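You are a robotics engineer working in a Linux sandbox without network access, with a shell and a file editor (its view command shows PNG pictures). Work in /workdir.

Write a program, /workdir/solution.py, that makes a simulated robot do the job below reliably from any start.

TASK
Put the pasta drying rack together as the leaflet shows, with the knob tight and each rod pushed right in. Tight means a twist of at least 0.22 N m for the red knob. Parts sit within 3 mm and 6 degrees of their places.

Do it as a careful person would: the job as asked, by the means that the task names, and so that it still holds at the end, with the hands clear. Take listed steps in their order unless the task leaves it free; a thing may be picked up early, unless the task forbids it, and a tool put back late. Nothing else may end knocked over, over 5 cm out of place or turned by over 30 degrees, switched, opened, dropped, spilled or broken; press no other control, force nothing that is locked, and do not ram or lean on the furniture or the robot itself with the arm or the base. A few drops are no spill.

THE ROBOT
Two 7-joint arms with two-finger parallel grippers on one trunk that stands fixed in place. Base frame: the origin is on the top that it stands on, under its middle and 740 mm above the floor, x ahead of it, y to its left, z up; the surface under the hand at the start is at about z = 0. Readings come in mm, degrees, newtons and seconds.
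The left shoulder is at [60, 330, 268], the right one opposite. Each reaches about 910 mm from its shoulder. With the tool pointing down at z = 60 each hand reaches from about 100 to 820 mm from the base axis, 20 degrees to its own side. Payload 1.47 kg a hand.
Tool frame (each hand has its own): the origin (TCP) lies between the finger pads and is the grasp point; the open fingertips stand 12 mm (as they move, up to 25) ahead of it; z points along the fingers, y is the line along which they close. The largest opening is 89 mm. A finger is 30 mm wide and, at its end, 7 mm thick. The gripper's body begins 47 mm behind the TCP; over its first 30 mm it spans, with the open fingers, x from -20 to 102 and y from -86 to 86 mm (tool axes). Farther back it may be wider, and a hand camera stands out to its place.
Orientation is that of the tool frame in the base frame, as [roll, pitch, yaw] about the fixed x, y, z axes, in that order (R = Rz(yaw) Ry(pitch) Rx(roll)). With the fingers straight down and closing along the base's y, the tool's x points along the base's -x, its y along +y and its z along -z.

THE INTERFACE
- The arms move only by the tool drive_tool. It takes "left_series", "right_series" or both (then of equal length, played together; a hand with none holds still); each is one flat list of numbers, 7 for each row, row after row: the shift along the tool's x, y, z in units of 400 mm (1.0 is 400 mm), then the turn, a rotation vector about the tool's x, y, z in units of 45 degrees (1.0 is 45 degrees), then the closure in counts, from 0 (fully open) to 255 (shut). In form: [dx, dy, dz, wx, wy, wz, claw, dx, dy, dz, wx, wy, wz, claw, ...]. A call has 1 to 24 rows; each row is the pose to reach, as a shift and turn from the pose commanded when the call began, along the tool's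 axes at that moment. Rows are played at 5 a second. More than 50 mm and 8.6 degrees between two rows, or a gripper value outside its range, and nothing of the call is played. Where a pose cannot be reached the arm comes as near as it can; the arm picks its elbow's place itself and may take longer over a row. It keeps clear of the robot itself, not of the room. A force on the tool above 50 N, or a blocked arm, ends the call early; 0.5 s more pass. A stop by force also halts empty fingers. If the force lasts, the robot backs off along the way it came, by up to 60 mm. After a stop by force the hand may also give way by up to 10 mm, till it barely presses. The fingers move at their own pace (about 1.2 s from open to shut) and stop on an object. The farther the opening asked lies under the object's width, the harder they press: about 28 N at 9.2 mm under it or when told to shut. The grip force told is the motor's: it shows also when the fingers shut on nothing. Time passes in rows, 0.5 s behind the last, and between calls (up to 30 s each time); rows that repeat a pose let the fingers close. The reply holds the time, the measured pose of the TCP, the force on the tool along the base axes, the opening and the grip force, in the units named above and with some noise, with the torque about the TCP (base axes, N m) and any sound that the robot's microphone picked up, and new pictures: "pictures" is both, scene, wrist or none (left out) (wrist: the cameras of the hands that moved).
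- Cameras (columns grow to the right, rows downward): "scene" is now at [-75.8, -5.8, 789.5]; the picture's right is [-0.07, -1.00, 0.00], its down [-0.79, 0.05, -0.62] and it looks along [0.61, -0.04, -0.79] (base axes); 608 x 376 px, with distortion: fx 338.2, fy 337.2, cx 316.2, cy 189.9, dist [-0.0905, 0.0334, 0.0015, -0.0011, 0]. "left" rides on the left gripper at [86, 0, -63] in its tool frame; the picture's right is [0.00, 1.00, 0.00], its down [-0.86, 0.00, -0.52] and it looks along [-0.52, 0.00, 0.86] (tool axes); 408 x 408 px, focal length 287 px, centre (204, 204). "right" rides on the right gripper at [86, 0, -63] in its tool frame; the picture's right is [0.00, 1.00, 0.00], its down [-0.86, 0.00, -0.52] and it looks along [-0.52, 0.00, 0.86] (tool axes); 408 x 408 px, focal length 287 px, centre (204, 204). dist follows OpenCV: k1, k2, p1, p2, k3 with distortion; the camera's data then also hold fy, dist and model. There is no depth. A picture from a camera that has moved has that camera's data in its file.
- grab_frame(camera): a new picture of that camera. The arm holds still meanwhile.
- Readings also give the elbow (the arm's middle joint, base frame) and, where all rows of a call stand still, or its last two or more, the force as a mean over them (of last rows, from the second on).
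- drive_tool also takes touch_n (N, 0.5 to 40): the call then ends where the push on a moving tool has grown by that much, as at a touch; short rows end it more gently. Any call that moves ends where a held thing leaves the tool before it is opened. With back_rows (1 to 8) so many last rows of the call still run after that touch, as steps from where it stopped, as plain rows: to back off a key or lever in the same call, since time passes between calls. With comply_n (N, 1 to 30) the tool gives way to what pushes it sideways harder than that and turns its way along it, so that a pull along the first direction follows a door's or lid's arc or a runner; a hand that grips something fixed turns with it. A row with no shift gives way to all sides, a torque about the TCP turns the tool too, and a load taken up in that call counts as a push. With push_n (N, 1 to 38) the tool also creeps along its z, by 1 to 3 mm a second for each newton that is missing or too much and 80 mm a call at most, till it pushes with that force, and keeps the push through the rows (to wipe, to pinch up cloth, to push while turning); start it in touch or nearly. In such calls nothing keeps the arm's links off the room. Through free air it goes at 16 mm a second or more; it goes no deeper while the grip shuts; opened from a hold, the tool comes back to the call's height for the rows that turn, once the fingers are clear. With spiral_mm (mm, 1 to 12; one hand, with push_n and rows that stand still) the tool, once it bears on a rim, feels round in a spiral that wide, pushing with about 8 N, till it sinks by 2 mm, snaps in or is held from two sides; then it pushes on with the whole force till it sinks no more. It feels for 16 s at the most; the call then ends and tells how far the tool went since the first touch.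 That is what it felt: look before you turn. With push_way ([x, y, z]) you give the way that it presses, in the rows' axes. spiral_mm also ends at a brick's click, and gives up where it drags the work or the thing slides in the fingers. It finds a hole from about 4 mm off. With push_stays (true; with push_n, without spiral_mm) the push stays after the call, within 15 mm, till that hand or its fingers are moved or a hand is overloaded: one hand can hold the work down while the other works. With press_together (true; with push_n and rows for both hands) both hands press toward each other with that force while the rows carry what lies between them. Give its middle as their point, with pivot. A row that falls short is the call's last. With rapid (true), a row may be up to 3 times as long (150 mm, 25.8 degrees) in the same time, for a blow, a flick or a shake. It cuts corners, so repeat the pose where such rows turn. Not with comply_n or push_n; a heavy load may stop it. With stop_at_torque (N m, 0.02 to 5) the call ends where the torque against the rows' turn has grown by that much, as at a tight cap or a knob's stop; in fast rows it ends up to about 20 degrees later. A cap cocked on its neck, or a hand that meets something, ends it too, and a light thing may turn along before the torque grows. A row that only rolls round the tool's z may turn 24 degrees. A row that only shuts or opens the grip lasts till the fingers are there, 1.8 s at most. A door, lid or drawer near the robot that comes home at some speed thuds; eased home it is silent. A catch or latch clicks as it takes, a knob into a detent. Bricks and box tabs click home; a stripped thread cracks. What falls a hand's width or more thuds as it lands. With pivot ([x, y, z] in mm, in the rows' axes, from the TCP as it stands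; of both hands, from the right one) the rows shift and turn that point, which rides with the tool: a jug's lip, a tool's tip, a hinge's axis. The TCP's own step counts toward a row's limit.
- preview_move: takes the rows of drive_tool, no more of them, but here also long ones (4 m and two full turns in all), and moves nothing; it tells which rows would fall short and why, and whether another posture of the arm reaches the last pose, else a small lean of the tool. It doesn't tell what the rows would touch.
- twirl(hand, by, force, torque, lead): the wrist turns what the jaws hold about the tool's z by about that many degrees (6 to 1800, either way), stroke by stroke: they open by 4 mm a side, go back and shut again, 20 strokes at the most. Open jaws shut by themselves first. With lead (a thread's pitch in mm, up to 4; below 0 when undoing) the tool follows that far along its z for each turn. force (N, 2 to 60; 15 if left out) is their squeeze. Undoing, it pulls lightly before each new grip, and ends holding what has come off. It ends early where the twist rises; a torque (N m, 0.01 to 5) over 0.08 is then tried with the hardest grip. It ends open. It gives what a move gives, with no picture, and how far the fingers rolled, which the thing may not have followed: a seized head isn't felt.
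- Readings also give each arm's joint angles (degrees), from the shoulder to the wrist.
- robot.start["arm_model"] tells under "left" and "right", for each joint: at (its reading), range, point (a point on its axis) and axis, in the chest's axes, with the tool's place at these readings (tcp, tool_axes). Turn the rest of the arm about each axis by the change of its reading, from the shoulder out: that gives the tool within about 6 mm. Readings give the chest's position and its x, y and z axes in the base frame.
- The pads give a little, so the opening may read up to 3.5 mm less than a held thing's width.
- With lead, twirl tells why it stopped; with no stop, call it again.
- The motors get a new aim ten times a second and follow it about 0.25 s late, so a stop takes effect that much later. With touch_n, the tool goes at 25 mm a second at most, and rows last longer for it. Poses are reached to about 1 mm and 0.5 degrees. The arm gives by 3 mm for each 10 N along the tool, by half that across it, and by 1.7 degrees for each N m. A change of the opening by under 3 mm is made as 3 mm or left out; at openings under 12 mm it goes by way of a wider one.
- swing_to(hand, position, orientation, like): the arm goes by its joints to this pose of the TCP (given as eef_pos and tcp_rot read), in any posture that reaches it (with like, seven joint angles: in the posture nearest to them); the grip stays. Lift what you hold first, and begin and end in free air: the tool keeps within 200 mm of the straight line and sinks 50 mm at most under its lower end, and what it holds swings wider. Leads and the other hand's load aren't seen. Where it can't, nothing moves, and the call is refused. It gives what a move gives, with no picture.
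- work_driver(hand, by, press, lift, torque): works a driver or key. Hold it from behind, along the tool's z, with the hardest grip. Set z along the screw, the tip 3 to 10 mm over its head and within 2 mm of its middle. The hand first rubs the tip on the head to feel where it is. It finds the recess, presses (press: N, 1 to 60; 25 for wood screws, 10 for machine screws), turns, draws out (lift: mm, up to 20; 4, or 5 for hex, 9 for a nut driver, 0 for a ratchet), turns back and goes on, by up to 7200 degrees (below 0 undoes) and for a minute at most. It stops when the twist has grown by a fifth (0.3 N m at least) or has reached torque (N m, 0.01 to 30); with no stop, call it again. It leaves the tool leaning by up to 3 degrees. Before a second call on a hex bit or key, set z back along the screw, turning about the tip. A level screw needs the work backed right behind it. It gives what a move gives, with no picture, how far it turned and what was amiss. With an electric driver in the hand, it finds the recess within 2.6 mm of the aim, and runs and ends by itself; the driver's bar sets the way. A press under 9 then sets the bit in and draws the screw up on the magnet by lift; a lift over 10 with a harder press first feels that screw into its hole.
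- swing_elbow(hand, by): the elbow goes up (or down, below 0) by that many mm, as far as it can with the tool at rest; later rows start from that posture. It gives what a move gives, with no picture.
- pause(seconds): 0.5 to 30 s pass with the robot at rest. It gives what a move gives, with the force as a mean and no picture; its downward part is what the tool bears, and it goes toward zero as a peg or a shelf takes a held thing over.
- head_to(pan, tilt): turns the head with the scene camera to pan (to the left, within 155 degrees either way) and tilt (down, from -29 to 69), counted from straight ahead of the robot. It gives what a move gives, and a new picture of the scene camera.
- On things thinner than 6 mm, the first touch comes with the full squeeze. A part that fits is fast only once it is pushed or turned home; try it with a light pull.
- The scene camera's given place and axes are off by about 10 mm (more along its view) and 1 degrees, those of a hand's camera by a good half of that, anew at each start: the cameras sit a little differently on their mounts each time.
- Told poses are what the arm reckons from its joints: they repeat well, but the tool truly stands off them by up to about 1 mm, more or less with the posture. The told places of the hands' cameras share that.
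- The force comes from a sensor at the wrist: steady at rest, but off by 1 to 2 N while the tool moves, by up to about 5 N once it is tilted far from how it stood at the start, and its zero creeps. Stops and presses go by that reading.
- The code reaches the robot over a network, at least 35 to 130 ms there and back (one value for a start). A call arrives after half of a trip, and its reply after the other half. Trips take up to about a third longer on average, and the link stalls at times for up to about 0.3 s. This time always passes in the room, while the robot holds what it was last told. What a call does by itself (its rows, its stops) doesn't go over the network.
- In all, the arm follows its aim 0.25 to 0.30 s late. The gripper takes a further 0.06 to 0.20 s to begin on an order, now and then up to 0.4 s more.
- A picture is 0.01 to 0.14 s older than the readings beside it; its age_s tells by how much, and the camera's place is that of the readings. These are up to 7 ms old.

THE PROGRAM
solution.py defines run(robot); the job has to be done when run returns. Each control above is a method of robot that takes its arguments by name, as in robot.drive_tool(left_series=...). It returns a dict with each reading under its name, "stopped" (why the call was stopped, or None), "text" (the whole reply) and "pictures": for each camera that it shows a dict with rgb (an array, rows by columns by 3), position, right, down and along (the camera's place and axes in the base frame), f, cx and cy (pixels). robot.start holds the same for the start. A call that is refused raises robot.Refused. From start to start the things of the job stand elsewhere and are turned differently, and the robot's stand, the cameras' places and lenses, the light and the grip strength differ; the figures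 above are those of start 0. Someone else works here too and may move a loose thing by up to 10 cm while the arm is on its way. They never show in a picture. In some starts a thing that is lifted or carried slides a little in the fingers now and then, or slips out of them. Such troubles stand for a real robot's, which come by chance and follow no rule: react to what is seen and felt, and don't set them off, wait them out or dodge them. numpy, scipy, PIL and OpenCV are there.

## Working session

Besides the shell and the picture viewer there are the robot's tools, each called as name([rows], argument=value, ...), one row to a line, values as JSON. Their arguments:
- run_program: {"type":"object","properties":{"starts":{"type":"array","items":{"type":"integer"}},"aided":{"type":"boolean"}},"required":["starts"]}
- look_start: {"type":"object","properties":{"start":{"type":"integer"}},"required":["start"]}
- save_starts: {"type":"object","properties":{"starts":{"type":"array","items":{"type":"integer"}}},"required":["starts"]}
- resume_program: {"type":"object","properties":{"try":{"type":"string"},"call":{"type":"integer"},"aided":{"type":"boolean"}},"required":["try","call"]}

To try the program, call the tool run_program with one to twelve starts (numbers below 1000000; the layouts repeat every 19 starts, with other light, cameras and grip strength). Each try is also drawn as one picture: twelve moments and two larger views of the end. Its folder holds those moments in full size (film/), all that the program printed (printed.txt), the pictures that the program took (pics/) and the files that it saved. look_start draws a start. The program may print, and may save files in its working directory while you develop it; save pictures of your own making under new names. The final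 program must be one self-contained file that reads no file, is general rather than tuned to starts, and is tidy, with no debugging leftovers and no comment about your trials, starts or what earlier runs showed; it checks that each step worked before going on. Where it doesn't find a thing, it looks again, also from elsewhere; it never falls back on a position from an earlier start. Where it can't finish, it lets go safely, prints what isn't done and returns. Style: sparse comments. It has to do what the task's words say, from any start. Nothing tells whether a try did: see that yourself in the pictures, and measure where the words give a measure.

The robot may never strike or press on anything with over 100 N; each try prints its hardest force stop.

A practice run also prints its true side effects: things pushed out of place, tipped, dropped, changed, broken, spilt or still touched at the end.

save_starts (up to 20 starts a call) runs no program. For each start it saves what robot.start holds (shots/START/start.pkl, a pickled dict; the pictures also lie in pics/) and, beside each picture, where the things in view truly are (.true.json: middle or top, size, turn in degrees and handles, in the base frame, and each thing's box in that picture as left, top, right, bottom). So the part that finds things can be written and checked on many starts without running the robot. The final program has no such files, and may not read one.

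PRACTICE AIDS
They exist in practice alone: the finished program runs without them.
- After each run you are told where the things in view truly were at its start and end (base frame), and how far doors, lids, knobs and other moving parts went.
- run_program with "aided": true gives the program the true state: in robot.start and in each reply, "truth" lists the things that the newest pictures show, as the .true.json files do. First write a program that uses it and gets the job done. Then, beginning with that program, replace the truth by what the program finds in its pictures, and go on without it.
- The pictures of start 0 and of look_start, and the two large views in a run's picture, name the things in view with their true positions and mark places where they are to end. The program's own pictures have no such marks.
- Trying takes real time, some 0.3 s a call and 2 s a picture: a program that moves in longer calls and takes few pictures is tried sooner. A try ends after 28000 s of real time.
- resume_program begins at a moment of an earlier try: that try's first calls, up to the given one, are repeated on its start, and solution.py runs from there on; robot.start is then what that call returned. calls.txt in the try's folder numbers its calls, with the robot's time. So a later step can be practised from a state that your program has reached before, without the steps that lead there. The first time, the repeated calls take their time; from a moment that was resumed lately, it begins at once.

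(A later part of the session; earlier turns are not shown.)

```bash
cd /workdir && cat src/j_build.py src/z_run.py dev/build.py dev/rec.py
```

```text
# ---------------------------------------------------------------- the leaflet's steps

# Heights over the seat: where the part is clear of the rack, where its hole or tenon engages, where it is let go
# and up to where it counts as on. The play is how far it may sit off its seat.
Fit = namedtuple('Fit', 'part base seat clear entry drop proud play')
LOOSE = (0.35, 0.35, 0.3, 0.2, 0.2, 2.5)
STACK = [
    Fit('arched foot', 'notched foot', turn(EZ, 90), 12, 12, 0, 2.5, (0.5, 0.5, 0.2, 0.1, 0.1, 1)),
    Fit('post', 'arched foot', shift(z=1), 23, 23, 0, 2.5, (0.4, 0.4, 0.3, 0.3, 0.3, 2.5)),
    Fit('pale hub', 'post', shift(z=160), 107.5, 91.3, 12, 2.5, LOOSE),
    Fit('collar', 'post', shift(z=198), 69.5, 53.3, 2, 2.5, LOOSE),
    Fit('dark hub', 'post', shift(z=214), 53.5, 37.3, 0, 2.5, LOOSE),
    Fit('washer', 'post', shift(z=252), 15.5, 15.5, 3.5, 2.5, LOOSE),
    Fit('knob', 'post', shift(z=254.5), 13, 13, 5, 9.5, (0.3, 0.3, 4, 0.5, 0.5, 3))]
# Where the rods belong, opposite ones in turn.
BORES = [(hub, turn(EZ, first + 90 * k) @ shift(HUB_R - BORE_DEPTH + ROD_HALF, 0, BORE_Z) @ turn(EY, 90))
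         for hub, first in FIRST_BORE.items() for k in (0, 2, 1, 3)]
DROOP = shift(z=-65) @ turn(EY, 2) @ shift(z=65)
IN_BORE = (1.5, 3.5, 3, 2.5, 1, 0.01)
TWIST, PROUD = 0.3, 2.2


class Builder(Handler):
    """Puts the rack together."""

    def __init__(self, robot):
        super().__init__(robot)
        self.done, self.filled = set(), {}

    def either_arm(self, part):
        return [(arm, part) for arm in self.arms.values()]

    def choose_site(self):
        """Where on the table the crossed feet have most room, near the middle of both arms' reach."""
        foot = self.parts['notched foot']
        things = [b for b in self.bodies if b is not foot and b not in self.trays]
        points = np.concatenate([apply(b.T, b.shape.skin) for b in things])
        tree = cKDTree(points[points[:, 2] < 60, :2])
        rim = np.array([(x, y, 0) for x in np.linspace(-110, 110, 9) for y in (-22, 0, 22)])
        rim = np.r_[rim, apply(turn(EZ, 90), rim)]
        centres = apply(self.leaflet.T, [(x, y, 0) for x in range(160, 280, 6) for y in range(-240, 240, 3)]) * [1, 1, 0]
        best = []
        for yaw in range(0, 90, 3):
            points = centres[:, None] + apply(turn(EZ, yaw), rim)
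            free = tree.query(points[..., :2], distance_upper_bound=60)[0] - 15
            for tray in self.trays:
                free = np.minimum(free, (np.abs(apply(inv(tray.T), points)[..., :2]) - TRAY_HALF).max(-1))
            cost = 8 * np.exp(-free.min(1) / 6) + np.linalg.norm(centres - (475, 30, 0), axis=1) / 60
            best.append((cost.min(), upright(*centres[cost.argmin()], yaw)))
        note('site', min(best, key=lambda b: b[0])[1][:2, 3], heading(min(best, key=lambda b: b[0])[1][:3, 0]), min(b[0] for b in best))  #DEV
        return min(best, key=lambda b: b[0])[1]

    def set_foot(self):
        foot, site = self.parts['notched foot'], self.choose_site()
        places = [site @ spin for spin in spins(4)]
        arm = self.take(self.either_arm(foot), places, 45 * EZ)
        self.put_down(arm, places)
        foot.T = upright(*foot.T[:2, 3], 0, heading(foot.T[:3, 0]))
        score = locate([self.look(arm.hand)], foot, (2, 2, 0.5, 0.05, 0.05, 2), self.bodies, tries=600)
        note(f' foot {score:.2f}', foot.T[:3, 3])  #DEV
        if score < 0.5:
            raise self.lose(foot)
        foot.seat, foot.play = np.eye(4), (1.5, 1.5, 0.3, 0.05, 0.05, 1)

    def sits(self, step):
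        part = self.parts[step.part]
        off = inv(self.parts[step.base].T @ step.seat) @ part.T
        return not part.hand and np.hypot(*off[:2, 3]) < 2.5 and abs(off[2, 3]) < step.proud and lean(off) < 4

    def lower_on(self, step):
        """Sets a part on its base from above."""
        part, base = self.parts[step.part], self.parts[step.base]
        seats = [step.seat @ twin for twin in part.twins]
        arm = self.take(self.either_arm(part), [shift(z=step.drop) @ base.T @ s for s in seats], (step.clear + 40 - step.drop) * EZ)
        k, track = self.bring(arm, [base.T @ s for s in seats], (step.clear + 40, step.clear + 6, step.drop))

        def lifted(height):
            return shift(z=height) @ base.T @ seats[k]

        self.watch(arm.other, apply(base.T @ step.seat, (0, 0, step.entry + 5)), track)
        for _ in range(2):
            self.line_up(arm, lambda: lifted(step.clear + 6))
            if self.feel_in(arm, lifted(step.entry), (0, 0, 0), 3.5, 0.6, 3):
                break
        else:
            raise Failed(f'the {part.name} does not go on')
        arm.slide((step.drop + 2 - step.entry) * EZ, 2.5, touch_n=4)
        note(' down', bool(self.state['stopped']), gap(part.at(self.tools), lifted(0)), arm.force)  #DEV
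        arm.let_go()
        if step.part != 'knob':
            part.T = lifted(0)
        if self.measure(self.both(arm), {part: (1, 1, 3, 2, 2, 3)})[part].share < 0.36:
            raise self.lose(part)

    def fit_part(self, number):
        step = STACK[number]
        part, base = self.parts[step.part], self.parts[step.base]
        part.aim = base, step.seat, step.clear
        if not self.sits(step):
            self.lower_on(step)
        note(' off', gap(inv(base.T @ step.seat) @ part.T, np.eye(4)))  #DEV
        if not self.sits(step):
            raise self.lose(part)
        part.mount(base, min((step.seat @ twin for twin in part.twins), key=lambda s: apart(base.T @ s, part.T)[1]))
        part.play = step.play

    def tighten(self):
        """One hand holds the pale hub while the other screws the knob down."""
        knob, post = self.parts['knob'], self.parts['post']
        arm = min(self.arms.values(), key=lambda a: np.linalg.norm(a.chain.shoulder - knob.T[:3, 3]) + 100 * (a.hand == 'left'))

        def tools():
            return [post.T @ shift(z=knob.place[2, 3]) @ pinch((0, 0, 20), yaw, 0, 9, 34, 46).T for yaw in range(0, 360, 20)]

        arm.open_to(56)
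        options = arm.postures([[T @ shift(z=-HOVER), T] for T in tools()], np.zeros(18), arm.room(skip=self.rack, other=[]), 5, 0.3)
        options.sort(key=lambda option: option[0] + abs(option[2][0][6]) / 40)
        k, _, helps = self.team_up(arm, options, SIDE_HOLDS, [g.cost for g in SIDE_HOLDS], [self.parts['pale hub']], range(0, 360, 30))
        self.take_hold(arm.other, helps, SIDE_HOLDS, self.look(arm.hand))
        self.measure(self.both(arm))
        if arm.drive(tools()[k], 5, touch_n=4):
            arm.let_go()
            raise Failed('the knob could not be gripped')
        arm.settle(tools()[k], EZ)
        arm.open_to(46)
        for _ in range(8):
            stopped = self.call('twirl', hand=arm.hand, by=900, force=15, torque=TWIST, lead=1.0)['stopped'] or ''
            note(' twirl', stopped, self.state.get('fingers rolled'), f'{(arm.T - tools()[k])[2, 3]:.1f}', arm.width, arm.force)  #DEV
            if 'rose to the torque' in stopped:
                break
        arm.let_go()
        views, knob.place = self.both(arm), knob.seat
        locate(views, knob, knob.play, self.bodies)
        self.measure(views)
        note(' knob', gap(knob.place, knob.seat))  #DEV
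        arm.other.let_go(-HOVER * arm.other.T[:3, 2])
        if 'rose to the torque' not in stopped or (knob.place - knob.seat)[2, 3] > 3:
            raise Failed('the knob does not get tight')
        knob.play = LOOSE

    def rod_choices(self):
        """The arm that is nearer to the rods leaves the other those it can reach."""
        loose = [rod for rod in self.rods if rod.seat is None]
        far = max(self.arms.values(), key=lambda a: np.linalg.norm(a.chain.shoulder - loose[0].T[:3, 3]))
        loose.sort(key=lambda rod: np.linalg.norm(far.chain.shoulder - rod.T[:3, 3]))
        return [(far, loose[0]), (far.other, loose[-1])]

    def insert(self, hub, bore):
        """One hand holds the rack by its top while the other slides a rod into the bore."""
        post, seats, out = self.parts['post'], [bore @ spin for spin in spins(12)], (hub.T @ bore)[:3, 2]
        arm = self.take(self.rod_choices(), [hub.T @ s for s in seats], 55 * out)
        rod, aide, mouth = arm.load, arm.other, apply(hub.T @ bore, (0, 0, -50))
        rod.aim = hub, bore @ DROOP, BORE_DEPTH - 6
        tools = [hub.T @ s @ inv(rod.T) for s in seats]
        routes = [[shift(*55 * out) @ T, shift(*28 * out) @ T, T, T @ shift(z=-50)] for T in tools]
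        options = arm.postures(routes, [1.5 * (1 + T[2, 2]) for T in tools], arm.room(gripper_balls(24, 10), other=[]), 5, 0.3)
        if not options:
            self.put_down(arm, [rod.origin])
            raise self.lose(rod)
        costs = [g.cost for g in TOP_HOLDS] + 2 * np.log(self.blurs(aide, [post.T @ g.T for g in TOP_HOLDS], options[0][2], mouth, out))
        k, track, helps = self.team_up(arm, options, TOP_HOLDS, costs, [*self.rack, *self.filled.values(), rod])
        self.watch(aide, mouth, track, out, [post.T @ TOP_HOLDS[helps[0][1]].T])
        views = self.both(arm)
        self.see_load(arm, views)
        self.measure(views, {rod: IN_HAND})
        self.take_hold(aide, helps, TOP_HOLDS, views[1])

        def drawn(length):
            return hub.T @ seats[k] @ shift(z=length)

        self.line_up(arm, lambda: drawn(BORE_DEPTH + 7), views[1:])
        if not self.feel_in(arm, drawn(BORE_DEPTH), (0, 0, -ROD_HALF), 12, 1.3, 6):
            raise Failed('a rod does not go in')
        arm.slide(-20 * out, 1.4, touch_n=4)
        note(' in', bool(self.state['stopped']), (inv(drawn(0)) @ rod.at(self.tools))[:3, 3], arm.force)  #DEV
        proud = (inv(drawn(0)) @ rod.at(self.tools))[2, 3]
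        arm.let_go()
        rod.T = hub.T @ bore @ DROOP @ shift(z=max(proud, 0))
        found = self.measure(self.both(arm), {rod: (2, 2, 1.5, 1, 1, 1.5)})
        aide.let_go()
        if found[rod].share < 0.4:
            raise self.lose(rod)
        return rod

    def fit_rod(self, number):
        hub, bore = self.parts[BORES[number][0]], BORES[number][1]
        tips = {rod: apply(inv(hub.T @ bore) @ rod.T, (0, 0, -ROD_HALF)) + ROD_HALF * EZ for rod in self.rods if not rod.hand}
        rod = next((r for r, tip in tips.items() if np.hypot(*tip[:2]) < 4 and abs(tip[2]) < BORE_DEPTH - 4), None) or self.insert(hub, bore)
        rod.mount(hub, bore @ DROOP)
        note(' sits', gap(inv(bore) @ rod.place, np.eye(4)))  #DEV
        self.filled[number] = rod

    def pressing(self, rod):
        """The way out along a rod, how far it stands proud, and tool poses with the edge of the shut fingers at its end."""
        home = rod.base.T @ rod.seat
        out, end = unit(home[:3, 2] * [1, 1, 0]), apply(rod.T, ROD_HALF * EZ)
        poses = [shift(*end) @ turn(out, roll) @ grip(15 * out, heading(out) + side, 0, 14, 0, 0).T for side in (0, 180) for roll in (0, 25, -25)]
        return out, (end - apply(home, ROD_HALF * EZ)) @ out, poses

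    def press_home(self, pair):
        """Both hands push two opposite rods to the bottom of their bores at once."""
        arms, ends, outs, ways = list(self.arms.values()), {}, {}, {}

        def options(arm, rod, other):
            out, _, poses = self.pressing(rod)
            routes = [[shift(*(12 * out + 45 * EZ)) @ T, shift(*12 * out) @ T, shift(*-10 * out) @ T] for T in poses]
            return arm.postures(routes, [0, 1, 1] * 2, arm.room(gripper_balls(0), [rod], other), 5, 0.3)

        def cost(rods):
            return sum(min((option[0] for option in options(arm, rod, [])), default=99) for arm, rod in zip(arms, rods))

        for arm, rod, other in zip(arms, min(pair, pair[::-1], key=cost), ([], None)):
            outs[arm], proud, poses = self.pressing(rod)
            ways[arm] = -(18 + proud) * outs[arm]
            arm.open_to(0)
            choices = options(arm, rod, other)
            if other is not None:
                arm.make_room(choices)
            ends[arm] = shift(*8 * outs[arm]) @ poses[arm.follow(choices)[1]]
        if any(arm.drive(ends[arm], 5, touch_n=4) for arm in arms):
            raise Failed('the way to the end of a rod is blocked')
        stopped = self.slide_both(ways, 1.4, touch_n=6)
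        span = sum(apply(arm.T, (0, 0, finger_tip(0) - 14)) @ outs[arm] for arm in arms)
        note(f' pressed {bool(stopped)} span {span:.1f}', [a.force for a in arms])  #DEV
        self.slide_both({arm: 12 * out for arm, out in outs.items()}, 3)
        self.slide_both({arm: 45 * EZ for arm in arms}, 15)
        for arm in arms:
            arm.open_to(OPEN)
        if not stopped or span > 2 * (HUB_R - BORE_DEPTH + 2 * ROD_HALF + 15) + 5:
            raise Failed('two rods do not go right in')

    def see_rods(self):
        """Measures the rack and its rods. One that is gone from its bore has to be put in again."""
        views = self.find_rack()
        for number, rod in self.filled.items():
            if locate(views, rod, IN_BORE, self.bodies, [(0.5, 0.1)] * len(views), 1000) < 0.4:
                rod.place, rod.base, rod.seat = rod.T, None, None
                self.done.remove((self.fit_rod, number))
                del self.filled[number]
                raise self.lose(rod)
        self.measure(views, dict.fromkeys(self.rods, IN_BORE))
        note(' final', np.array([self.pressing(rod)[1] for rod in self.filled.values()]))  #DEV

    def inspect(self):
        self.see_rods()
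        for k in range(0, len(BORES), 2):
            pair = self.filled[k], self.filled[k + 1]
            if max(self.pressing(rod)[1] for rod in pair) > PROUD:
                self.press_home(pair)
                self.see_rods()

    def pending(self):
        """The steps that are not done, in the leaflet's order: name, and method with arguments."""
        steps = [('finding the parts', (self.survey,)), ('placing the notched foot', (self.set_foot,))]
        steps += [(f'fitting the {step.part}', (self.fit_part, k)) for k, step in enumerate(STACK)]
        steps.append(('tightening the knob', (self.tighten,)))
        steps += [(f'putting in rod {k + 1}', (self.fit_rod, k)) for k in range(len(BORES))]
        steps.append(('making sure that all rods are right in', (self.inspect,)))
        return [step for step in steps if step[1] not in self.done]

    def build(self):
        """Does the steps in turn. After a mishap it looks round and tries again, a little differently."""
        mishaps, troubled = Counter(), False
        while self.pending():
            name, step = self.pending()[0]
            self.dither = 1.5 * mishaps[name]
            begin(self, name)  #DEV
            try:
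                if (self.survey,) in self.done and (troubled or not set(self.parts.values()) <= set(self.bodies)):
                    self.recover()
                troubled = False
                step[0](*step[1:])
                self.done.add(step)
            except (Failed, self.robot.Refused):
                mishap_note(self)  #DEV
                mishaps[name] += 1
                troubled = True
                if mishaps[name] > 6:
                    raise

    def clear_away(self):
        """Sets down what is still held and takes both hands away from the rack."""
        troubles, self.dither = (Failed, self.robot.Refused), 0.0
        for arm in self.arms.values():
            with suppress(*troubles):
                if not arm.load and arm.claw == 255:
                    arm.let_go()
        for arm in self.arms.values():
            with suppress(*troubles):
                if arm.load:
                    self.put_down(arm, [arm.load.origin])
            with suppress(*troubles):
                if arm.load:
                    arm.slide(-arm.T[2, 3] * EZ, 5, touch_n=3)
                    arm.let_go()
            with suppress(*troubles):
                arm.park()
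def run(robot):
    job = Builder(robot)
    job = dev_job(job)  #DEV
    try:
        job.build()
        print('The rack is together, with the knob tight and all eight rods pushed in.')
    except (Failed, robot.Refused) as reason:
        print(f'Stopped, because {reason}. Not done: {", ".join(name for name, _ in job.pending())}.')
    finally:
        job.clear_away()
"""build.py main.py [checkpoint.pkl] -> solution.py ; build.py final"""
import sys, glob, base64, zlib, pickle
src = '\n\n'.join(open(f).read().rstrip('\n') + '\n' for f in sorted(glob.glob('/workdir/src/[a-z]_*.py')))
if sys.argv[1] == 'final':
    out = ''.join(l for l in src.splitlines(True) if not l.rstrip().endswith('#DEV'))
else:
    out = src + open('/workdir/dev/rec.py').read()
    if len(sys.argv) > 2:
        raw = open(sys.argv[2], 'rb').read(); print('resume at call', pickle.loads(raw)['calls'])
        out += f"CP = _pk.loads(_zl.decompress(_b64.b64decode({base64.b64encode(zlib.compress(raw))!r})))\n"
    else: out += 'CP = None\n'
    import os
    out += f"LAST = {os.environ.get('LAST', 99)}\n" + (open(sys.argv[1]).read() if sys.argv[1] != 'dev' else '')
compile(out, 'solution.py', 'exec')
open('/workdir/solution.py', 'w').write(out)

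# ---- development recorder
import pickle as _pk, time as _time, base64 as _b64, zlib as _zl
np.set_printoptions(precision=2, suppress=True, linewidth=200)
def note(*a): print(f'[{_calls[0]} v{_count[0]}]', *a, file=open('notes.txt', 'a'))
_view = Cell.view
_count = [0]; _calls = [0]
def _rec_view(self, picture, hand=None):
    v = _view(self, picture, hand)
    v.number = _count[0]; _count[0] += 1
    _pk.dump(dict(picture=picture, hand=hand, state={k: x for k, x in self.state.items() if k not in ('pictures', 'text')}, mounts=dict(self.mounts),
                  bodies=[(b.name, b.T, b.hand) for b in self.bodies]), open(f'v{v.number:03d}.pkl', 'wb'))
    return v
Cell.view = _rec_view
_call = Cell.call
def _rec_call(self, name, **k):
    _calls[0] += 1
    try: r = _call(self, name, **k)
    except self.robot.Refused as e:
        note('REFUSED', name, str(e)[:200]); raise
    for line in r['text'].splitlines():
        if 'sound' in line or 'heard' in line or (line.startswith('stopped') and 'as much as was asked' not in line): note('   !', name, line[:200])
    open('log.txt', 'a').write(f"{_calls[0]} {name} {({a: b for a, b in k.items() if 'series' not in a})} v{_count[0]}\n{r['text']}\n")
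    return r
Cell.call = _rec_call
_PROPS = {'leaflet': leaflet_shape, 'tray': tray_shape, 'rails': lambda: props_shape((-42, 42), 4.5, 145, 29),
          'cradle': lambda: props_shape((50, 133), 6, 21, 38), 'pedestal': lambda: props_shape((0,), 6, 6, 18)}
def _plain(x): return isinstance(x, (int, float, str, bool, np.ndarray, type(None))) or isinstance(x, (list, tuple)) and not hasattr(x, '_fields') and all(map(_plain, x))
def checkpoint(job, name):
    d = dict(calls=_calls[0], mounts=job.mounts, claws={h: a.claw for h, a in job.arms.items()},
             state={k: x for k, x in job.state.items() if k not in ('pictures', 'text', 'truth')},
             bodies=[(b.name, {k: x for k, x in vars(b).items() if _plain(x) and k not in ('rests', 'twins', 'grasps', 'flips')} | {'base': b.base and b.base.name}) for b in job.bodies],
             steps=[(s[0].__name__, *s[1:]) for s in job.done], filled={k: r.name for k, r in job.filled.items()})
    _pk.dump(d, open(f'cp_{name}.pkl', 'wb'))
def restore(cls, robot, d):
    class R:
        start = {**d['state'], **robot.start}
        def __getattr__(s, k): return getattr(robot, k)
    job = cls(R()); job.mounts = d['mounts']; _calls[0] = d['calls']
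    for h, a in job.arms.items(): a.claw = d['claws'][h]
    old = {}
    for name, v in d['bodies']:
        b = job.parts.get(name) or (job.leaflet if name == 'leaflet' else Body(name, _PROPS[name]()))
        vars(b).update(v); job.bodies.append(b); b.base = job.parts.get(b.base)
        if 'T' in v: old[b] = vars(b).pop('T')
        if name == 'tray': job.trays.append(b)
    for b, T in old.items(): b.place = T if b.base is None else inv(old[b.base]) @ T
    if 'steps' in d:
        job.done = {(getattr(job, s[0]), *s[1:]) for s in d['steps']}; job.filled = {k: job.parts[n] for k, n in d['filled'].items()}
    else:
        job.done = {s for _, s in [p for p in job.pending() if 'pushing' not in p[0]][:d['extra'].get('done', 1)]}
        job.filled = {k: r for k, (h, B) in enumerate(BORES) for r in job.rods if r.base is job.parts[h] and np.allclose(r.seat, B @ DROOP)}
    return job
_N = {'post': 'rack post', 'collar': 'red collar', 'washer': 'brass washer', 'knob': 'red knob'}
def truth_of(job, name):
    return [t for t in job.state.get('truth', []) if t['name'] == ('drying rod' if name.startswith('rod') else _N.get(name, name))]
def guarded(job, f):
    try: f()
    except Exception:
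        checkpoint(job, 'crash'); raise

class _Enough(BaseException): pass
_t0 = _time.time()
def dev_job(job): return job if CP is None else restore(Builder, job.robot, CP)
def begin(job, name):
    n = len(job.done)
    note('==', n, name, f"t={job.state['t']:.0f} real={_time.time() - _t0:.0f} cpu={_time.process_time():.0f} rss={__import__('resource').getrusage(0).ru_maxrss >> 10}")
    if not job.dither: checkpoint(job, f'{n:02d}')
    if n >= LAST:
        job.clear_away = lambda: None
        raise _Enough
def mishap_note(job):
    import traceback, sys
    e = sys.exc_info()[1]
    note('MISHAP', repr(e), '|', job.state.get('stopped'), '|', ' < '.join(f.name for f in traceback.extract_tb(e.__traceback__)[::-1]))
    checkpoint(job, f'm{_calls[0]}')
_run = run
def run(robot):
    try: _run(robot)
    except _Enough: pass
    except Exception:
        import traceback
        note(traceback.format_exc()); raise
```

```bash
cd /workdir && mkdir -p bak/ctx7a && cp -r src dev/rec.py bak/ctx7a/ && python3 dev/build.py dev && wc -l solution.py
```

```text
2181 solution.py
```

run_program(starts=[19,20,22,23,24,25,26,27], aided=true)

```text
start 19: the program ran to its end; ended at 1304 s after 641 calls; force stops 0; side effects: none; picture: runs/035_start19/film.png
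truly, at the start (base frame, mm): notched foot middle [548.0, 57.0, 12.0], turned -29.0 degrees; arched foot middle [388.0, -280.0, 22.0], turned 90.0 degrees; rack post middle [464.0, -261.0, 35.0], turned -180.0 degrees; pale hub middle [553.0, -450.0, 26.0], turned -148.0 degrees; drying rod middle [648.0, 327.0, 27.0], turned -3.0 degrees; drying rod middle [611.0, 329.0, 27.0], turned -3.0 degrees; drying rod middle [573.0, 331.0, 27.0], turned -3.0 degrees; drying rod middle [535.0, 332.0, 27.0], turned -3.0 degrees; red collar middle [639.0, -407.0, 18.0], turned -35.0 degrees; dark hub middle [553.0, -275.0, 29.0], turned 90.0 degrees; drying rod middle [497.0, 334.0, 27.0], turned -3.0 degrees; drying rod middle [459.0, 336.0, 27.0], turned -3.0 degrees; drying rod middle [421.0, 337.0, 27.0], turned -3.0 degrees; drying rod middle [383.0, 339.0, 27.0], turned -3.0 degrees; brass washer middle [638.0, -320.0, 19.0], turned 90.0 degrees; red knob middle [644.0, -267.0, 26.0], turned 100.0 degrees
truly, at the end (base frame, mm): notched foot middle [480.0, 35.0, 12.0], turned -45.0 degrees; arched foot middle [480.0, 35.0, 12.0], turned -135.0 degrees; rack post middle [480.0, 35.0, 135.0], turned 133.0 degrees; pale hub middle [480.0, 35.0, 180.0], turned -135.0 degrees; drying rod middle [543.0, 99.0, 172.0], turned -52.0 degrees; drying rod middle [416.0, -28.0, 172.0], turned -43.0 degrees; drying rod middle [417.0, 99.0, 171.0], turned -133.0 degrees; drying rod middle [543.0, -29.0, 172.0], turned -137.0 degrees; red collar middle [480.0, 35.0, 207.0], turned 45.0 degrees; dark hub middle [480.0, 36.0, 234.0], turned 135.0 degrees; drying rod middle [483.0, 125.0, 225.0], turned -174.0 degrees; drying rod middle [483.0, -55.0, 225.0], turned 3.0 degrees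; drying rod middle [390.0, 33.0, 225.0], turned -86.0 degrees; drying rod middle [570.0, 33.0, 225.0], turned -101.0 degrees; brass washer middle [480.0, 36.0, 254.0], turned 168.0 degrees; red knob middle [480.0, 35.0, 271.0], turned 59.0 degrees
The rack is together, with the knob tight and all eight rods pushed in.

start 20: the program ran to its end; ended at 1516 s after 734 calls; force stops 0; side effects: none; picture: runs/035_start20/film.png
truly, at the start (base frame, mm): notched foot middle [556.0, 123.0, 12.0], turned 179.0 degrees; arched foot middle [388.0, -280.0, 22.0], turned 90.0 degrees; rack post middle [464.0, -261.0, 35.0], turned -180.0 degrees; pale hub middle [539.0, -394.0, 29.0], turned -5.0 degrees; drying rod middle [660.0, 313.0, 27.0], turned 2.0 degrees; drying rod middle [622.0, 312.0, 27.0], turned 2.0 degrees; drying rod middle [584.0, 310.0, 27.0], turned 2.0 degrees; drying rod middle [546.0, 309.0, 27.0], turned 2.0 degrees; red collar middle [490.0, -86.0, 18.0], turned -114.0 degrees; dark hub middle [553.0, -275.0, 29.0], turned 90.0 degrees; drying rod middle [508.0, 307.0, 27.0], turned 2.0 degrees; drying rod middle [470.0, 306.0, 27.0], turned 2.0 degrees; drying rod middle [432.0, 305.0, 27.0], turned 2.0 degrees; drying rod middle [394.0, 303.0, 27.0], turned 2.0 degrees; brass washer middle [638.0, -320.0, 19.0], turned 90.0 degrees; red knob middle [659.0, -193.0, 26.0], turned 0.0 degrees
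truly, at the end (base frame, mm): notched foot middle [481.0, 23.0, 12.0], turned 135.0 degrees; arched foot middle [481.0, 23.0, 12.0], turned -135.0 degrees; rack post middle [481.0, 23.0, 135.0], turned 136.0 degrees; pale hub middle [481.0, 23.0, 180.0], turned 46.0 degrees; drying rod middle [542.0, 89.0, 172.0], turned -50.0 degrees; drying rod middle [418.0, -40.0, 172.0], turned -43.0 degrees; drying rod middle [416.0, 84.0, 171.0], turned -130.0 degrees; drying rod middle [545.0, -40.0, 172.0], turned -136.0 degrees; red collar middle [481.0, 23.0, 207.0], turned -134.0 degrees; dark hub middle [481.0, 23.0, 234.0], turned 136.0 degrees; drying rod middle [478.0, 113.0, 225.0], turned 174.0 degrees; drying rod middle [486.0, -67.0, 225.0], turned 6.0 degrees; drying rod middle [391.0, 24.0, 225.0], turned -83.0 degrees; drying rod middle [571.0, 26.0, 225.0], turned -90.0 degrees; brass washer middle [481.0, 24.0, 254.0], turned 140.0 degrees; red knob middle [481.0, 23.0, 271.0], turned -7.0 degrees
The rack is together, with the knob tight and all eight rods pushed in.

start 22: the program ran to its end; ended at 1438 s after 702 calls; force stops 0; side effects: none; picture: runs/035_start22/film.png
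truly, at the start (base frame, mm): notched foot middle [485.0, 21.0, 12.0], turned 163.0 degrees; arched foot middle [388.0, -280.0, 22.0], turned 90.0 degrees; rack post middle [464.0, -261.0, 35.0], turned -180.0 degrees; pale hub middle [570.0, -401.0, 29.0], turned 85.0 degrees; drying rod middle [645.0, 297.0, 27.0], turned 2.0 degrees; drying rod middle [607.0, 296.0, 27.0], turned 2.0 degrees; drying rod middle [569.0, 295.0, 27.0], turned 2.0 degrees; drying rod middle [531.0, 293.0, 27.0], turned 2.0 degrees; red collar middle [390.0, -102.0, 18.0], turned -63.0 degrees; dark hub middle [553.0, -275.0, 29.0], turned 90.0 degrees; drying rod middle [493.0, 292.0, 27.0], turned 2.0 degrees; drying rod middle [455.0, 291.0, 27.0], turned 2.0 degrees; drying rod middle [417.0, 290.0, 27.0], turned 2.0 degrees; drying rod middle [379.0, 288.0, 27.0], turned 2.0 degrees; brass washer middle [638.0, -320.0, 19.0], turned 90.0 degrees; red knob middle [660.0, -198.0, 26.0], turned -36.0 degrees
truly, at the end (base frame, mm): notched foot middle [484.0, 34.0, 12.0], turned 137.0 degrees; arched foot middle [484.0, 34.0, 12.0], turned -133.0 degrees; rack post middle [484.0, 34.0, 135.0], turned 137.0 degrees; pale hub middle [484.0, 34.0, 180.0], turned 139.0 degrees; drying rod middle [543.0, 102.0, 172.0], turned -43.0 degrees; drying rod middle [424.0, -32.0, 172.0], turned -41.0 degrees; drying rod middle [417.0, 94.0, 171.0], turned -129.0 degrees; drying rod middle [551.0, -26.0, 172.0], turned -133.0 degrees; red collar middle [484.0, 34.0, 207.0], turned 139.0 degrees; dark hub middle [484.0, 34.0, 234.0], turned 139.0 degrees; drying rod middle [395.0, 28.0, 225.0], turned -84.0 degrees; drying rod middle [574.0, 42.0, 225.0], turned -93.0 degrees; drying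 rod middle [488.0, -55.0, 225.0], turned 2.0 degrees; drying rod middle [481.0, 124.0, 225.0], turned -170.0 degrees; brass washer middle [485.0, 35.0, 254.0], turned 138.0 degrees; red knob middle [484.0, 34.0, 271.0], turned 53.0 degrees
The rack is together, with the knob tight and all eight rods pushed in.

start 23: the program ran to its end; ended at 1347 s after 644 calls; force stops 0; side effects: none; picture: runs/035_start23/film.png
truly, at the start (base frame, mm): notched foot middle [518.0, -67.0, 12.0], turned 143.0 degrees; arched foot middle [388.0, -380.0, 22.0], turned 90.0 degrees; rack post middle [464.0, -361.0, 35.0], turned -180.0 degrees; pale hub middle [583.0, -546.0, 27.0], turned 100.0 degrees; drying rod middle [632.0, 209.0, 27.0], turned -2.0 degrees; drying rod middle [594.0, 211.0, 27.0], turned -2.0 degrees; drying rod middle [556.0, 212.0, 27.0], turned -2.0 degrees; drying rod middle [518.0, 213.0, 27.0], turned -2.0 degrees; red collar middle [524.0, -188.0, 18.0], turned 87.0 degrees; dark hub middle [553.0, -375.0, 29.0], turned 90.0 degrees; drying rod middle [480.0, 214.0, 27.0], turned -2.0 degrees; drying rod middle [442.0, 216.0, 27.0], turned -2.0 degrees; drying rod middle [404.0, 217.0, 27.0], turned -2.0 degrees; drying rod middle [366.0, 218.0, 27.0], turned -2.0 degrees; brass washer middle [638.0, -420.0, 19.0], turned 90.0 degrees; red knob middle [633.0, -295.0, 26.0], turned -48.0 degrees
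truly, at the end (base frame, mm): notched foot middle [474.0, -42.0, 12.0], turned 133.0 degrees; arched foot middle [474.0, -42.0, 12.0], turned 44.0 degrees; rack post middle [474.0, -42.0, 135.0], turned 132.0 degrees; pale hub middle [474.0, -42.0, 180.0], turned 133.0 degrees; drying rod middle [541.0, 18.0, 172.0], turned -51.0 degrees; drying rod middle [407.0, -101.0, 172.0], turned -47.0 degrees; drying rod middle [413.0, 25.0, 172.0], turned -130.0 degrees; drying rod middle [536.0, -106.0, 172.0], turned -136.0 degrees; red collar middle [474.0, -42.0, 207.0], turned 43.0 degrees; dark hub middle [474.0, -42.0, 234.0], turned 133.0 degrees; drying rod middle [479.0, 48.0, 225.0], turned -12.0 degrees; drying rod middle [469.0, -131.0, 225.0], turned 4.0 degrees; drying rod middle [384.0, -41.0, 225.0], turned -88.0 degrees; drying rod middle [563.0, -48.0, 225.0], turned -97.0 degrees; brass washer middle [474.0, -41.0, 254.0], turned 133.0 degrees; red knob middle [474.0, -42.0, 271.0], turned -63.0 degrees
The rack is together, with the knob tight and all eight rods pushed in.

start 24: the program ran to its end; ended at 1306 s after 635 calls; force stops 0; side effects: none; picture: runs/035_start24/film.png
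truly, at the start (base frame, mm): notched foot middle [562.0, 13.0, 12.0], turned -14.0 degrees; arched foot middle [388.0, -280.0, 22.0], turned 90.0 degrees; rack post middle [464.0, -261.0, 35.0], turned -180.0 degrees; pale hub middle [580.0, -431.0, 29.0], turned 29.0 degrees; drying rod middle [645.0, 265.0, 27.0], turned 4.0 degrees; drying rod middle [607.0, 262.0, 27.0], turned 4.0 degrees; drying rod middle [569.0, 259.0, 27.0], turned 4.0 degrees; drying rod middle [532.0, 256.0, 27.0], turned 4.0 degrees; red collar middle [537.0, -130.0, 18.0], turned 155.0 degrees; dark hub middle [553.0, -275.0, 29.0], turned 90.0 degrees; drying rod middle [494.0, 253.0, 27.0], turned 4.0 degrees; drying rod middle [456.0, 251.0, 27.0], turned 4.0 degrees; drying rod middle [418.0, 248.0, 27.0], turned 4.0 degrees; drying rod middle [380.0, 245.0, 27.0], turned 4.0 degrees; brass washer middle [638.0, -320.0, 19.0], turned 90.0 degrees; red knob middle [651.0, -240.0, 26.0], turned -31.0 degrees
truly, at the end (base frame, mm): notched foot middle [511.0, 17.0, 12.0], turned -43.0 degrees; arched foot middle [511.0, 17.0, 12.0], turned -134.0 degrees; rack post middle [511.0, 17.0, 135.0], turned 136.0 degrees; pale hub middle [511.0, 17.0, 180.0], turned 47.0 degrees; drying rod middle [572.0, 84.0, 171.0], turned -51.0 degrees; drying rod middle [450.0, -48.0, 172.0], turned -41.0 degrees; drying rod middle [444.0, 77.0, 172.0], turned -129.0 degrees; drying rod middle [577.0, -46.0, 171.0], turned -137.0 degrees; red collar middle [511.0, 17.0, 207.0], turned 137.0 degrees; dark hub middle [511.0, 17.0, 234.0], turned 137.0 degrees; drying rod middle [508.0, 107.0, 225.0], turned -6.0 degrees; drying rod middle [514.0, -72.0, 225.0], turned 4.0 degrees; drying rod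 middle [421.0, 14.0, 225.0], turned -85.0 degrees; drying rod middle [601.0, 18.0, 225.0], turned -92.0 degrees; brass washer middle [511.0, 18.0, 254.0], turned 137.0 degrees; red knob middle [511.0, 17.0, 271.0], turned -52.0 degrees
The rack is together, with the knob tight and all eight rods pushed in.

start 25: the program ran to its end; ended at 1384 s after 708 calls; force stops 0; side effects: none; picture: runs/035_start25/film.png
truly, at the start (base frame, mm): notched foot middle [481.0, 16.0, 12.0], turned 34.0 degrees; arched foot middle [388.0, -280.0, 22.0], turned 90.0 degrees; rack post middle [464.0, -261.0, 35.0], turned -180.0 degrees; pale hub middle [553.0, -385.0, 29.0], turned 90.0 degrees; drying rod middle [632.0, 329.0, 27.0], turned 1.0 degrees; drying rod middle [594.0, 328.0, 27.0], turned 1.0 degrees; drying rod middle [556.0, 327.0, 27.0], turned 1.0 degrees; drying rod middle [518.0, 326.0, 27.0], turned 1.0 degrees; red collar middle [633.0, -90.0, 18.0], turned -114.0 degrees; dark hub middle [553.0, -275.0, 29.0], turned 90.0 degrees; drying rod middle [480.0, 326.0, 27.0], turned 1.0 degrees; drying rod middle [442.0, 325.0, 27.0], turned 1.0 degrees; drying rod middle [404.0, 324.0, 27.0], turned 1.0 degrees; drying rod middle [366.0, 323.0, 27.0], turned 1.0 degrees; brass washer middle [638.0, -320.0, 19.0], turned 90.0 degrees; red knob middle [667.0, -259.0, 26.0], turned -95.0 degrees
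truly, at the end (base frame, mm): notched foot middle [471.0, 45.0, 12.0], turned 45.0 degrees; arched foot middle [471.0, 45.0, 12.0], turned -45.0 degrees; rack post middle [471.0, 45.0, 135.0], turned 135.0 degrees; pale hub middle [471.0, 45.0, 180.0], turned 136.0 degrees; drying rod middle [533.0, 110.0, 171.0], turned -52.0 degrees; drying rod middle [409.0, -20.0, 172.0], turned -43.0 degrees; drying rod middle [406.0, 108.0, 171.0], turned -132.0 degrees; drying rod middle [537.0, -15.0, 172.0], turned -132.0 degrees; red collar middle [470.0, 45.0, 207.0], turned -134.0 degrees; dark hub middle [470.0, 45.0, 234.0], turned 136.0 degrees; drying rod middle [467.0, 135.0, 225.0], turned -6.0 degrees; drying rod middle [622.0, -47.0, 11.0], turned -20.0 degrees; drying rod middle [381.0, 41.0, 225.0], turned -79.0 degrees; drying rod middle [560.0, 47.0, 225.0], turned -97.0 degrees; brass washer middle [470.0, 45.0, 254.0], turned 72.0 degrees; red knob middle [471.0, 45.0, 271.0], turned -78.0 degrees
Stopped, because the rod 6 cannot be reached. Not done: putting in rod 6, making sure that all rods are right in.

start 26: the program ran to its end; ended at 860 s after 712 calls; force stops 0; side effects: none; picture: runs/035_start26/film.png
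truly, at the start (base frame, mm): notched foot middle [449.0, 36.0, 12.0], turned 137.0 degrees; arched foot middle [389.0, -284.0, 22.0], turned 91.0 degrees; rack post middle [464.0, -265.0, 35.0], turned -179.0 degrees; pale hub middle [555.0, -387.0, 29.0], turned 91.0 degrees; drying rod middle [642.0, 316.0, 27.0], turned 0.0 degrees; drying rod middle [604.0, 316.0, 27.0], turned 0.0 degrees; drying rod middle [566.0, 316.0, 27.0], turned 0.0 degrees; drying rod middle [528.0, 316.0, 27.0], turned 0.0 degrees; red collar middle [669.0, -420.0, 18.0], turned 137.0 degrees; dark hub middle [554.0, -277.0, 29.0], turned 91.0 degrees; drying rod middle [490.0, 316.0, 27.0], turned 0.0 degrees; drying rod middle [452.0, 316.0, 27.0], turned 0.0 degrees; drying rod middle [414.0, 316.0, 27.0], turned 0.0 degrees; drying rod middle [376.0, 316.0, 27.0], turned 0.0 degrees; brass washer middle [639.0, -322.0, 19.0], turned 91.0 degrees; red knob middle [638.0, -232.0, 26.0], turned 91.0 degrees
truly, at the end (base frame, mm): notched foot middle [490.0, 42.0, 12.0], turned 135.0 degrees; arched foot middle [388.0, -326.0, 22.0], turned 90.0 degrees; rack post middle [464.0, -265.0, 35.0], turned -179.0 degrees; pale hub middle [555.0, -387.0, 29.0], turned 91.0 degrees; drying rod middle [642.0, 316.0, 27.0], turned 0.0 degrees; drying rod middle [604.0, 316.0, 27.0], turned 0.0 degrees; drying rod middle [566.0, 316.0, 27.0], turned 0.0 degrees; drying rod middle [528.0, 316.0, 27.0], turned 0.0 degrees; red collar middle [669.0, -420.0, 18.0], turned 137.0 degrees; dark hub middle [554.0, -277.0, 29.0], turned 91.0 degrees; drying rod middle [490.0, 316.0, 27.0], turned 0.0 degrees; drying rod middle [452.0, 316.0, 27.0], turned 0.0 degrees; drying rod middle [414.0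, 316.0, 27.0], turned 0.0 degrees; drying rod middle [376.0, 316.0, 27.0], turned 0.0 degrees; brass washer middle [639.0, -322.0, 19.0], turned 91.0 degrees; red knob middle [638.0, -232.0, 26.0], turned 91.0 degrees
Stopped, because the arched foot does not go on. Not done: fitting the arched foot, fitting the post, fitting the pale hub, fitting the collar, fitting the dark hub, fitting the washer, fitting the knob, tightening the knob, putting in rod 1, putting in rod 2, putting in rod 3, putting in rod 4, putting in rod 5, putting in rod 6, putting in rod 7, putting in rod 8, making sure that all rods are right in.

start 27: the program ran to its end; ended at 1241 s after 611 calls; force stops 0; side effects: none; picture: runs/035_start27/film.png
truly, at the start (base frame, mm): notched foot middle [574.0, -59.0, 12.0], turned -7.0 degrees; arched foot middle [388.0, -380.0, 22.0], turned 90.0 degrees; rack post middle [464.0, -361.0, 35.0], turned -180.0 degrees; pale hub middle [556.0, -544.0, 27.0], turned 138.0 degrees; drying rod middle [642.0, 168.0, 27.0], turned 2.0 degrees; drying rod middle [604.0, 167.0, 27.0], turned 2.0 degrees; drying rod middle [566.0, 165.0, 27.0], turned 2.0 degrees; drying rod middle [528.0, 164.0, 27.0], turned 2.0 degrees; red collar middle [557.0, -210.0, 18.0], turned -154.0 degrees; dark hub middle [553.0, -375.0, 29.0], turned 90.0 degrees; drying rod middle [490.0, 163.0, 27.0], turned 2.0 degrees; drying rod middle [453.0, 161.0, 27.0], turned 2.0 degrees; drying rod middle [415.0, 160.0, 27.0], turned 2.0 degrees; drying rod middle [377.0, 159.0, 27.0], turned 2.0 degrees; brass washer middle [638.0, -420.0, 19.0], turned 90.0 degrees; red knob middle [667.0, -360.0, 26.0], turned 147.0 degrees
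truly, at the end (base frame, mm): notched foot middle [520.0, -81.0, 12.0], turned 44.0 degrees; arched foot middle [520.0, -81.0, 12.0], turned 134.0 degrees; rack post middle [520.0, -81.0, 135.0], turned 133.0 degrees; pale hub middle [520.0, -81.0, 180.0], turned -136.0 degrees; drying rod middle [456.0, -19.0, 172.0], turned -132.0 degrees; drying rod middle [456.0, -144.0, 172.0], turned -44.0 degrees; drying rod middle [584.0, -18.0, 172.0], turned -53.0 degrees; drying rod middle [521.0, 8.0, 225.0], turned -172.0 degrees; red collar middle [520.0, -81.0, 207.0], turned -136.0 degrees; dark hub middle [520.0, -81.0, 234.0], turned 134.0 degrees; drying rod middle [521.0, -171.0, 225.0], turned 2.0 degrees; drying rod middle [430.0, -82.0, 225.0], turned -87.0 degrees; drying rod middle [610.0, -81.0, 225.0], turned -90.0 degrees; drying rod middle [582.0, -147.0, 172.0], turned 51.0 degrees; brass washer middle [520.0, -81.0, 254.0], turned 133.0 degrees; red knob middle [520.0, -81.0, 271.0], turned 123.0 degrees
The rack is together, with the knob tight and all eight rods pushed in.
```

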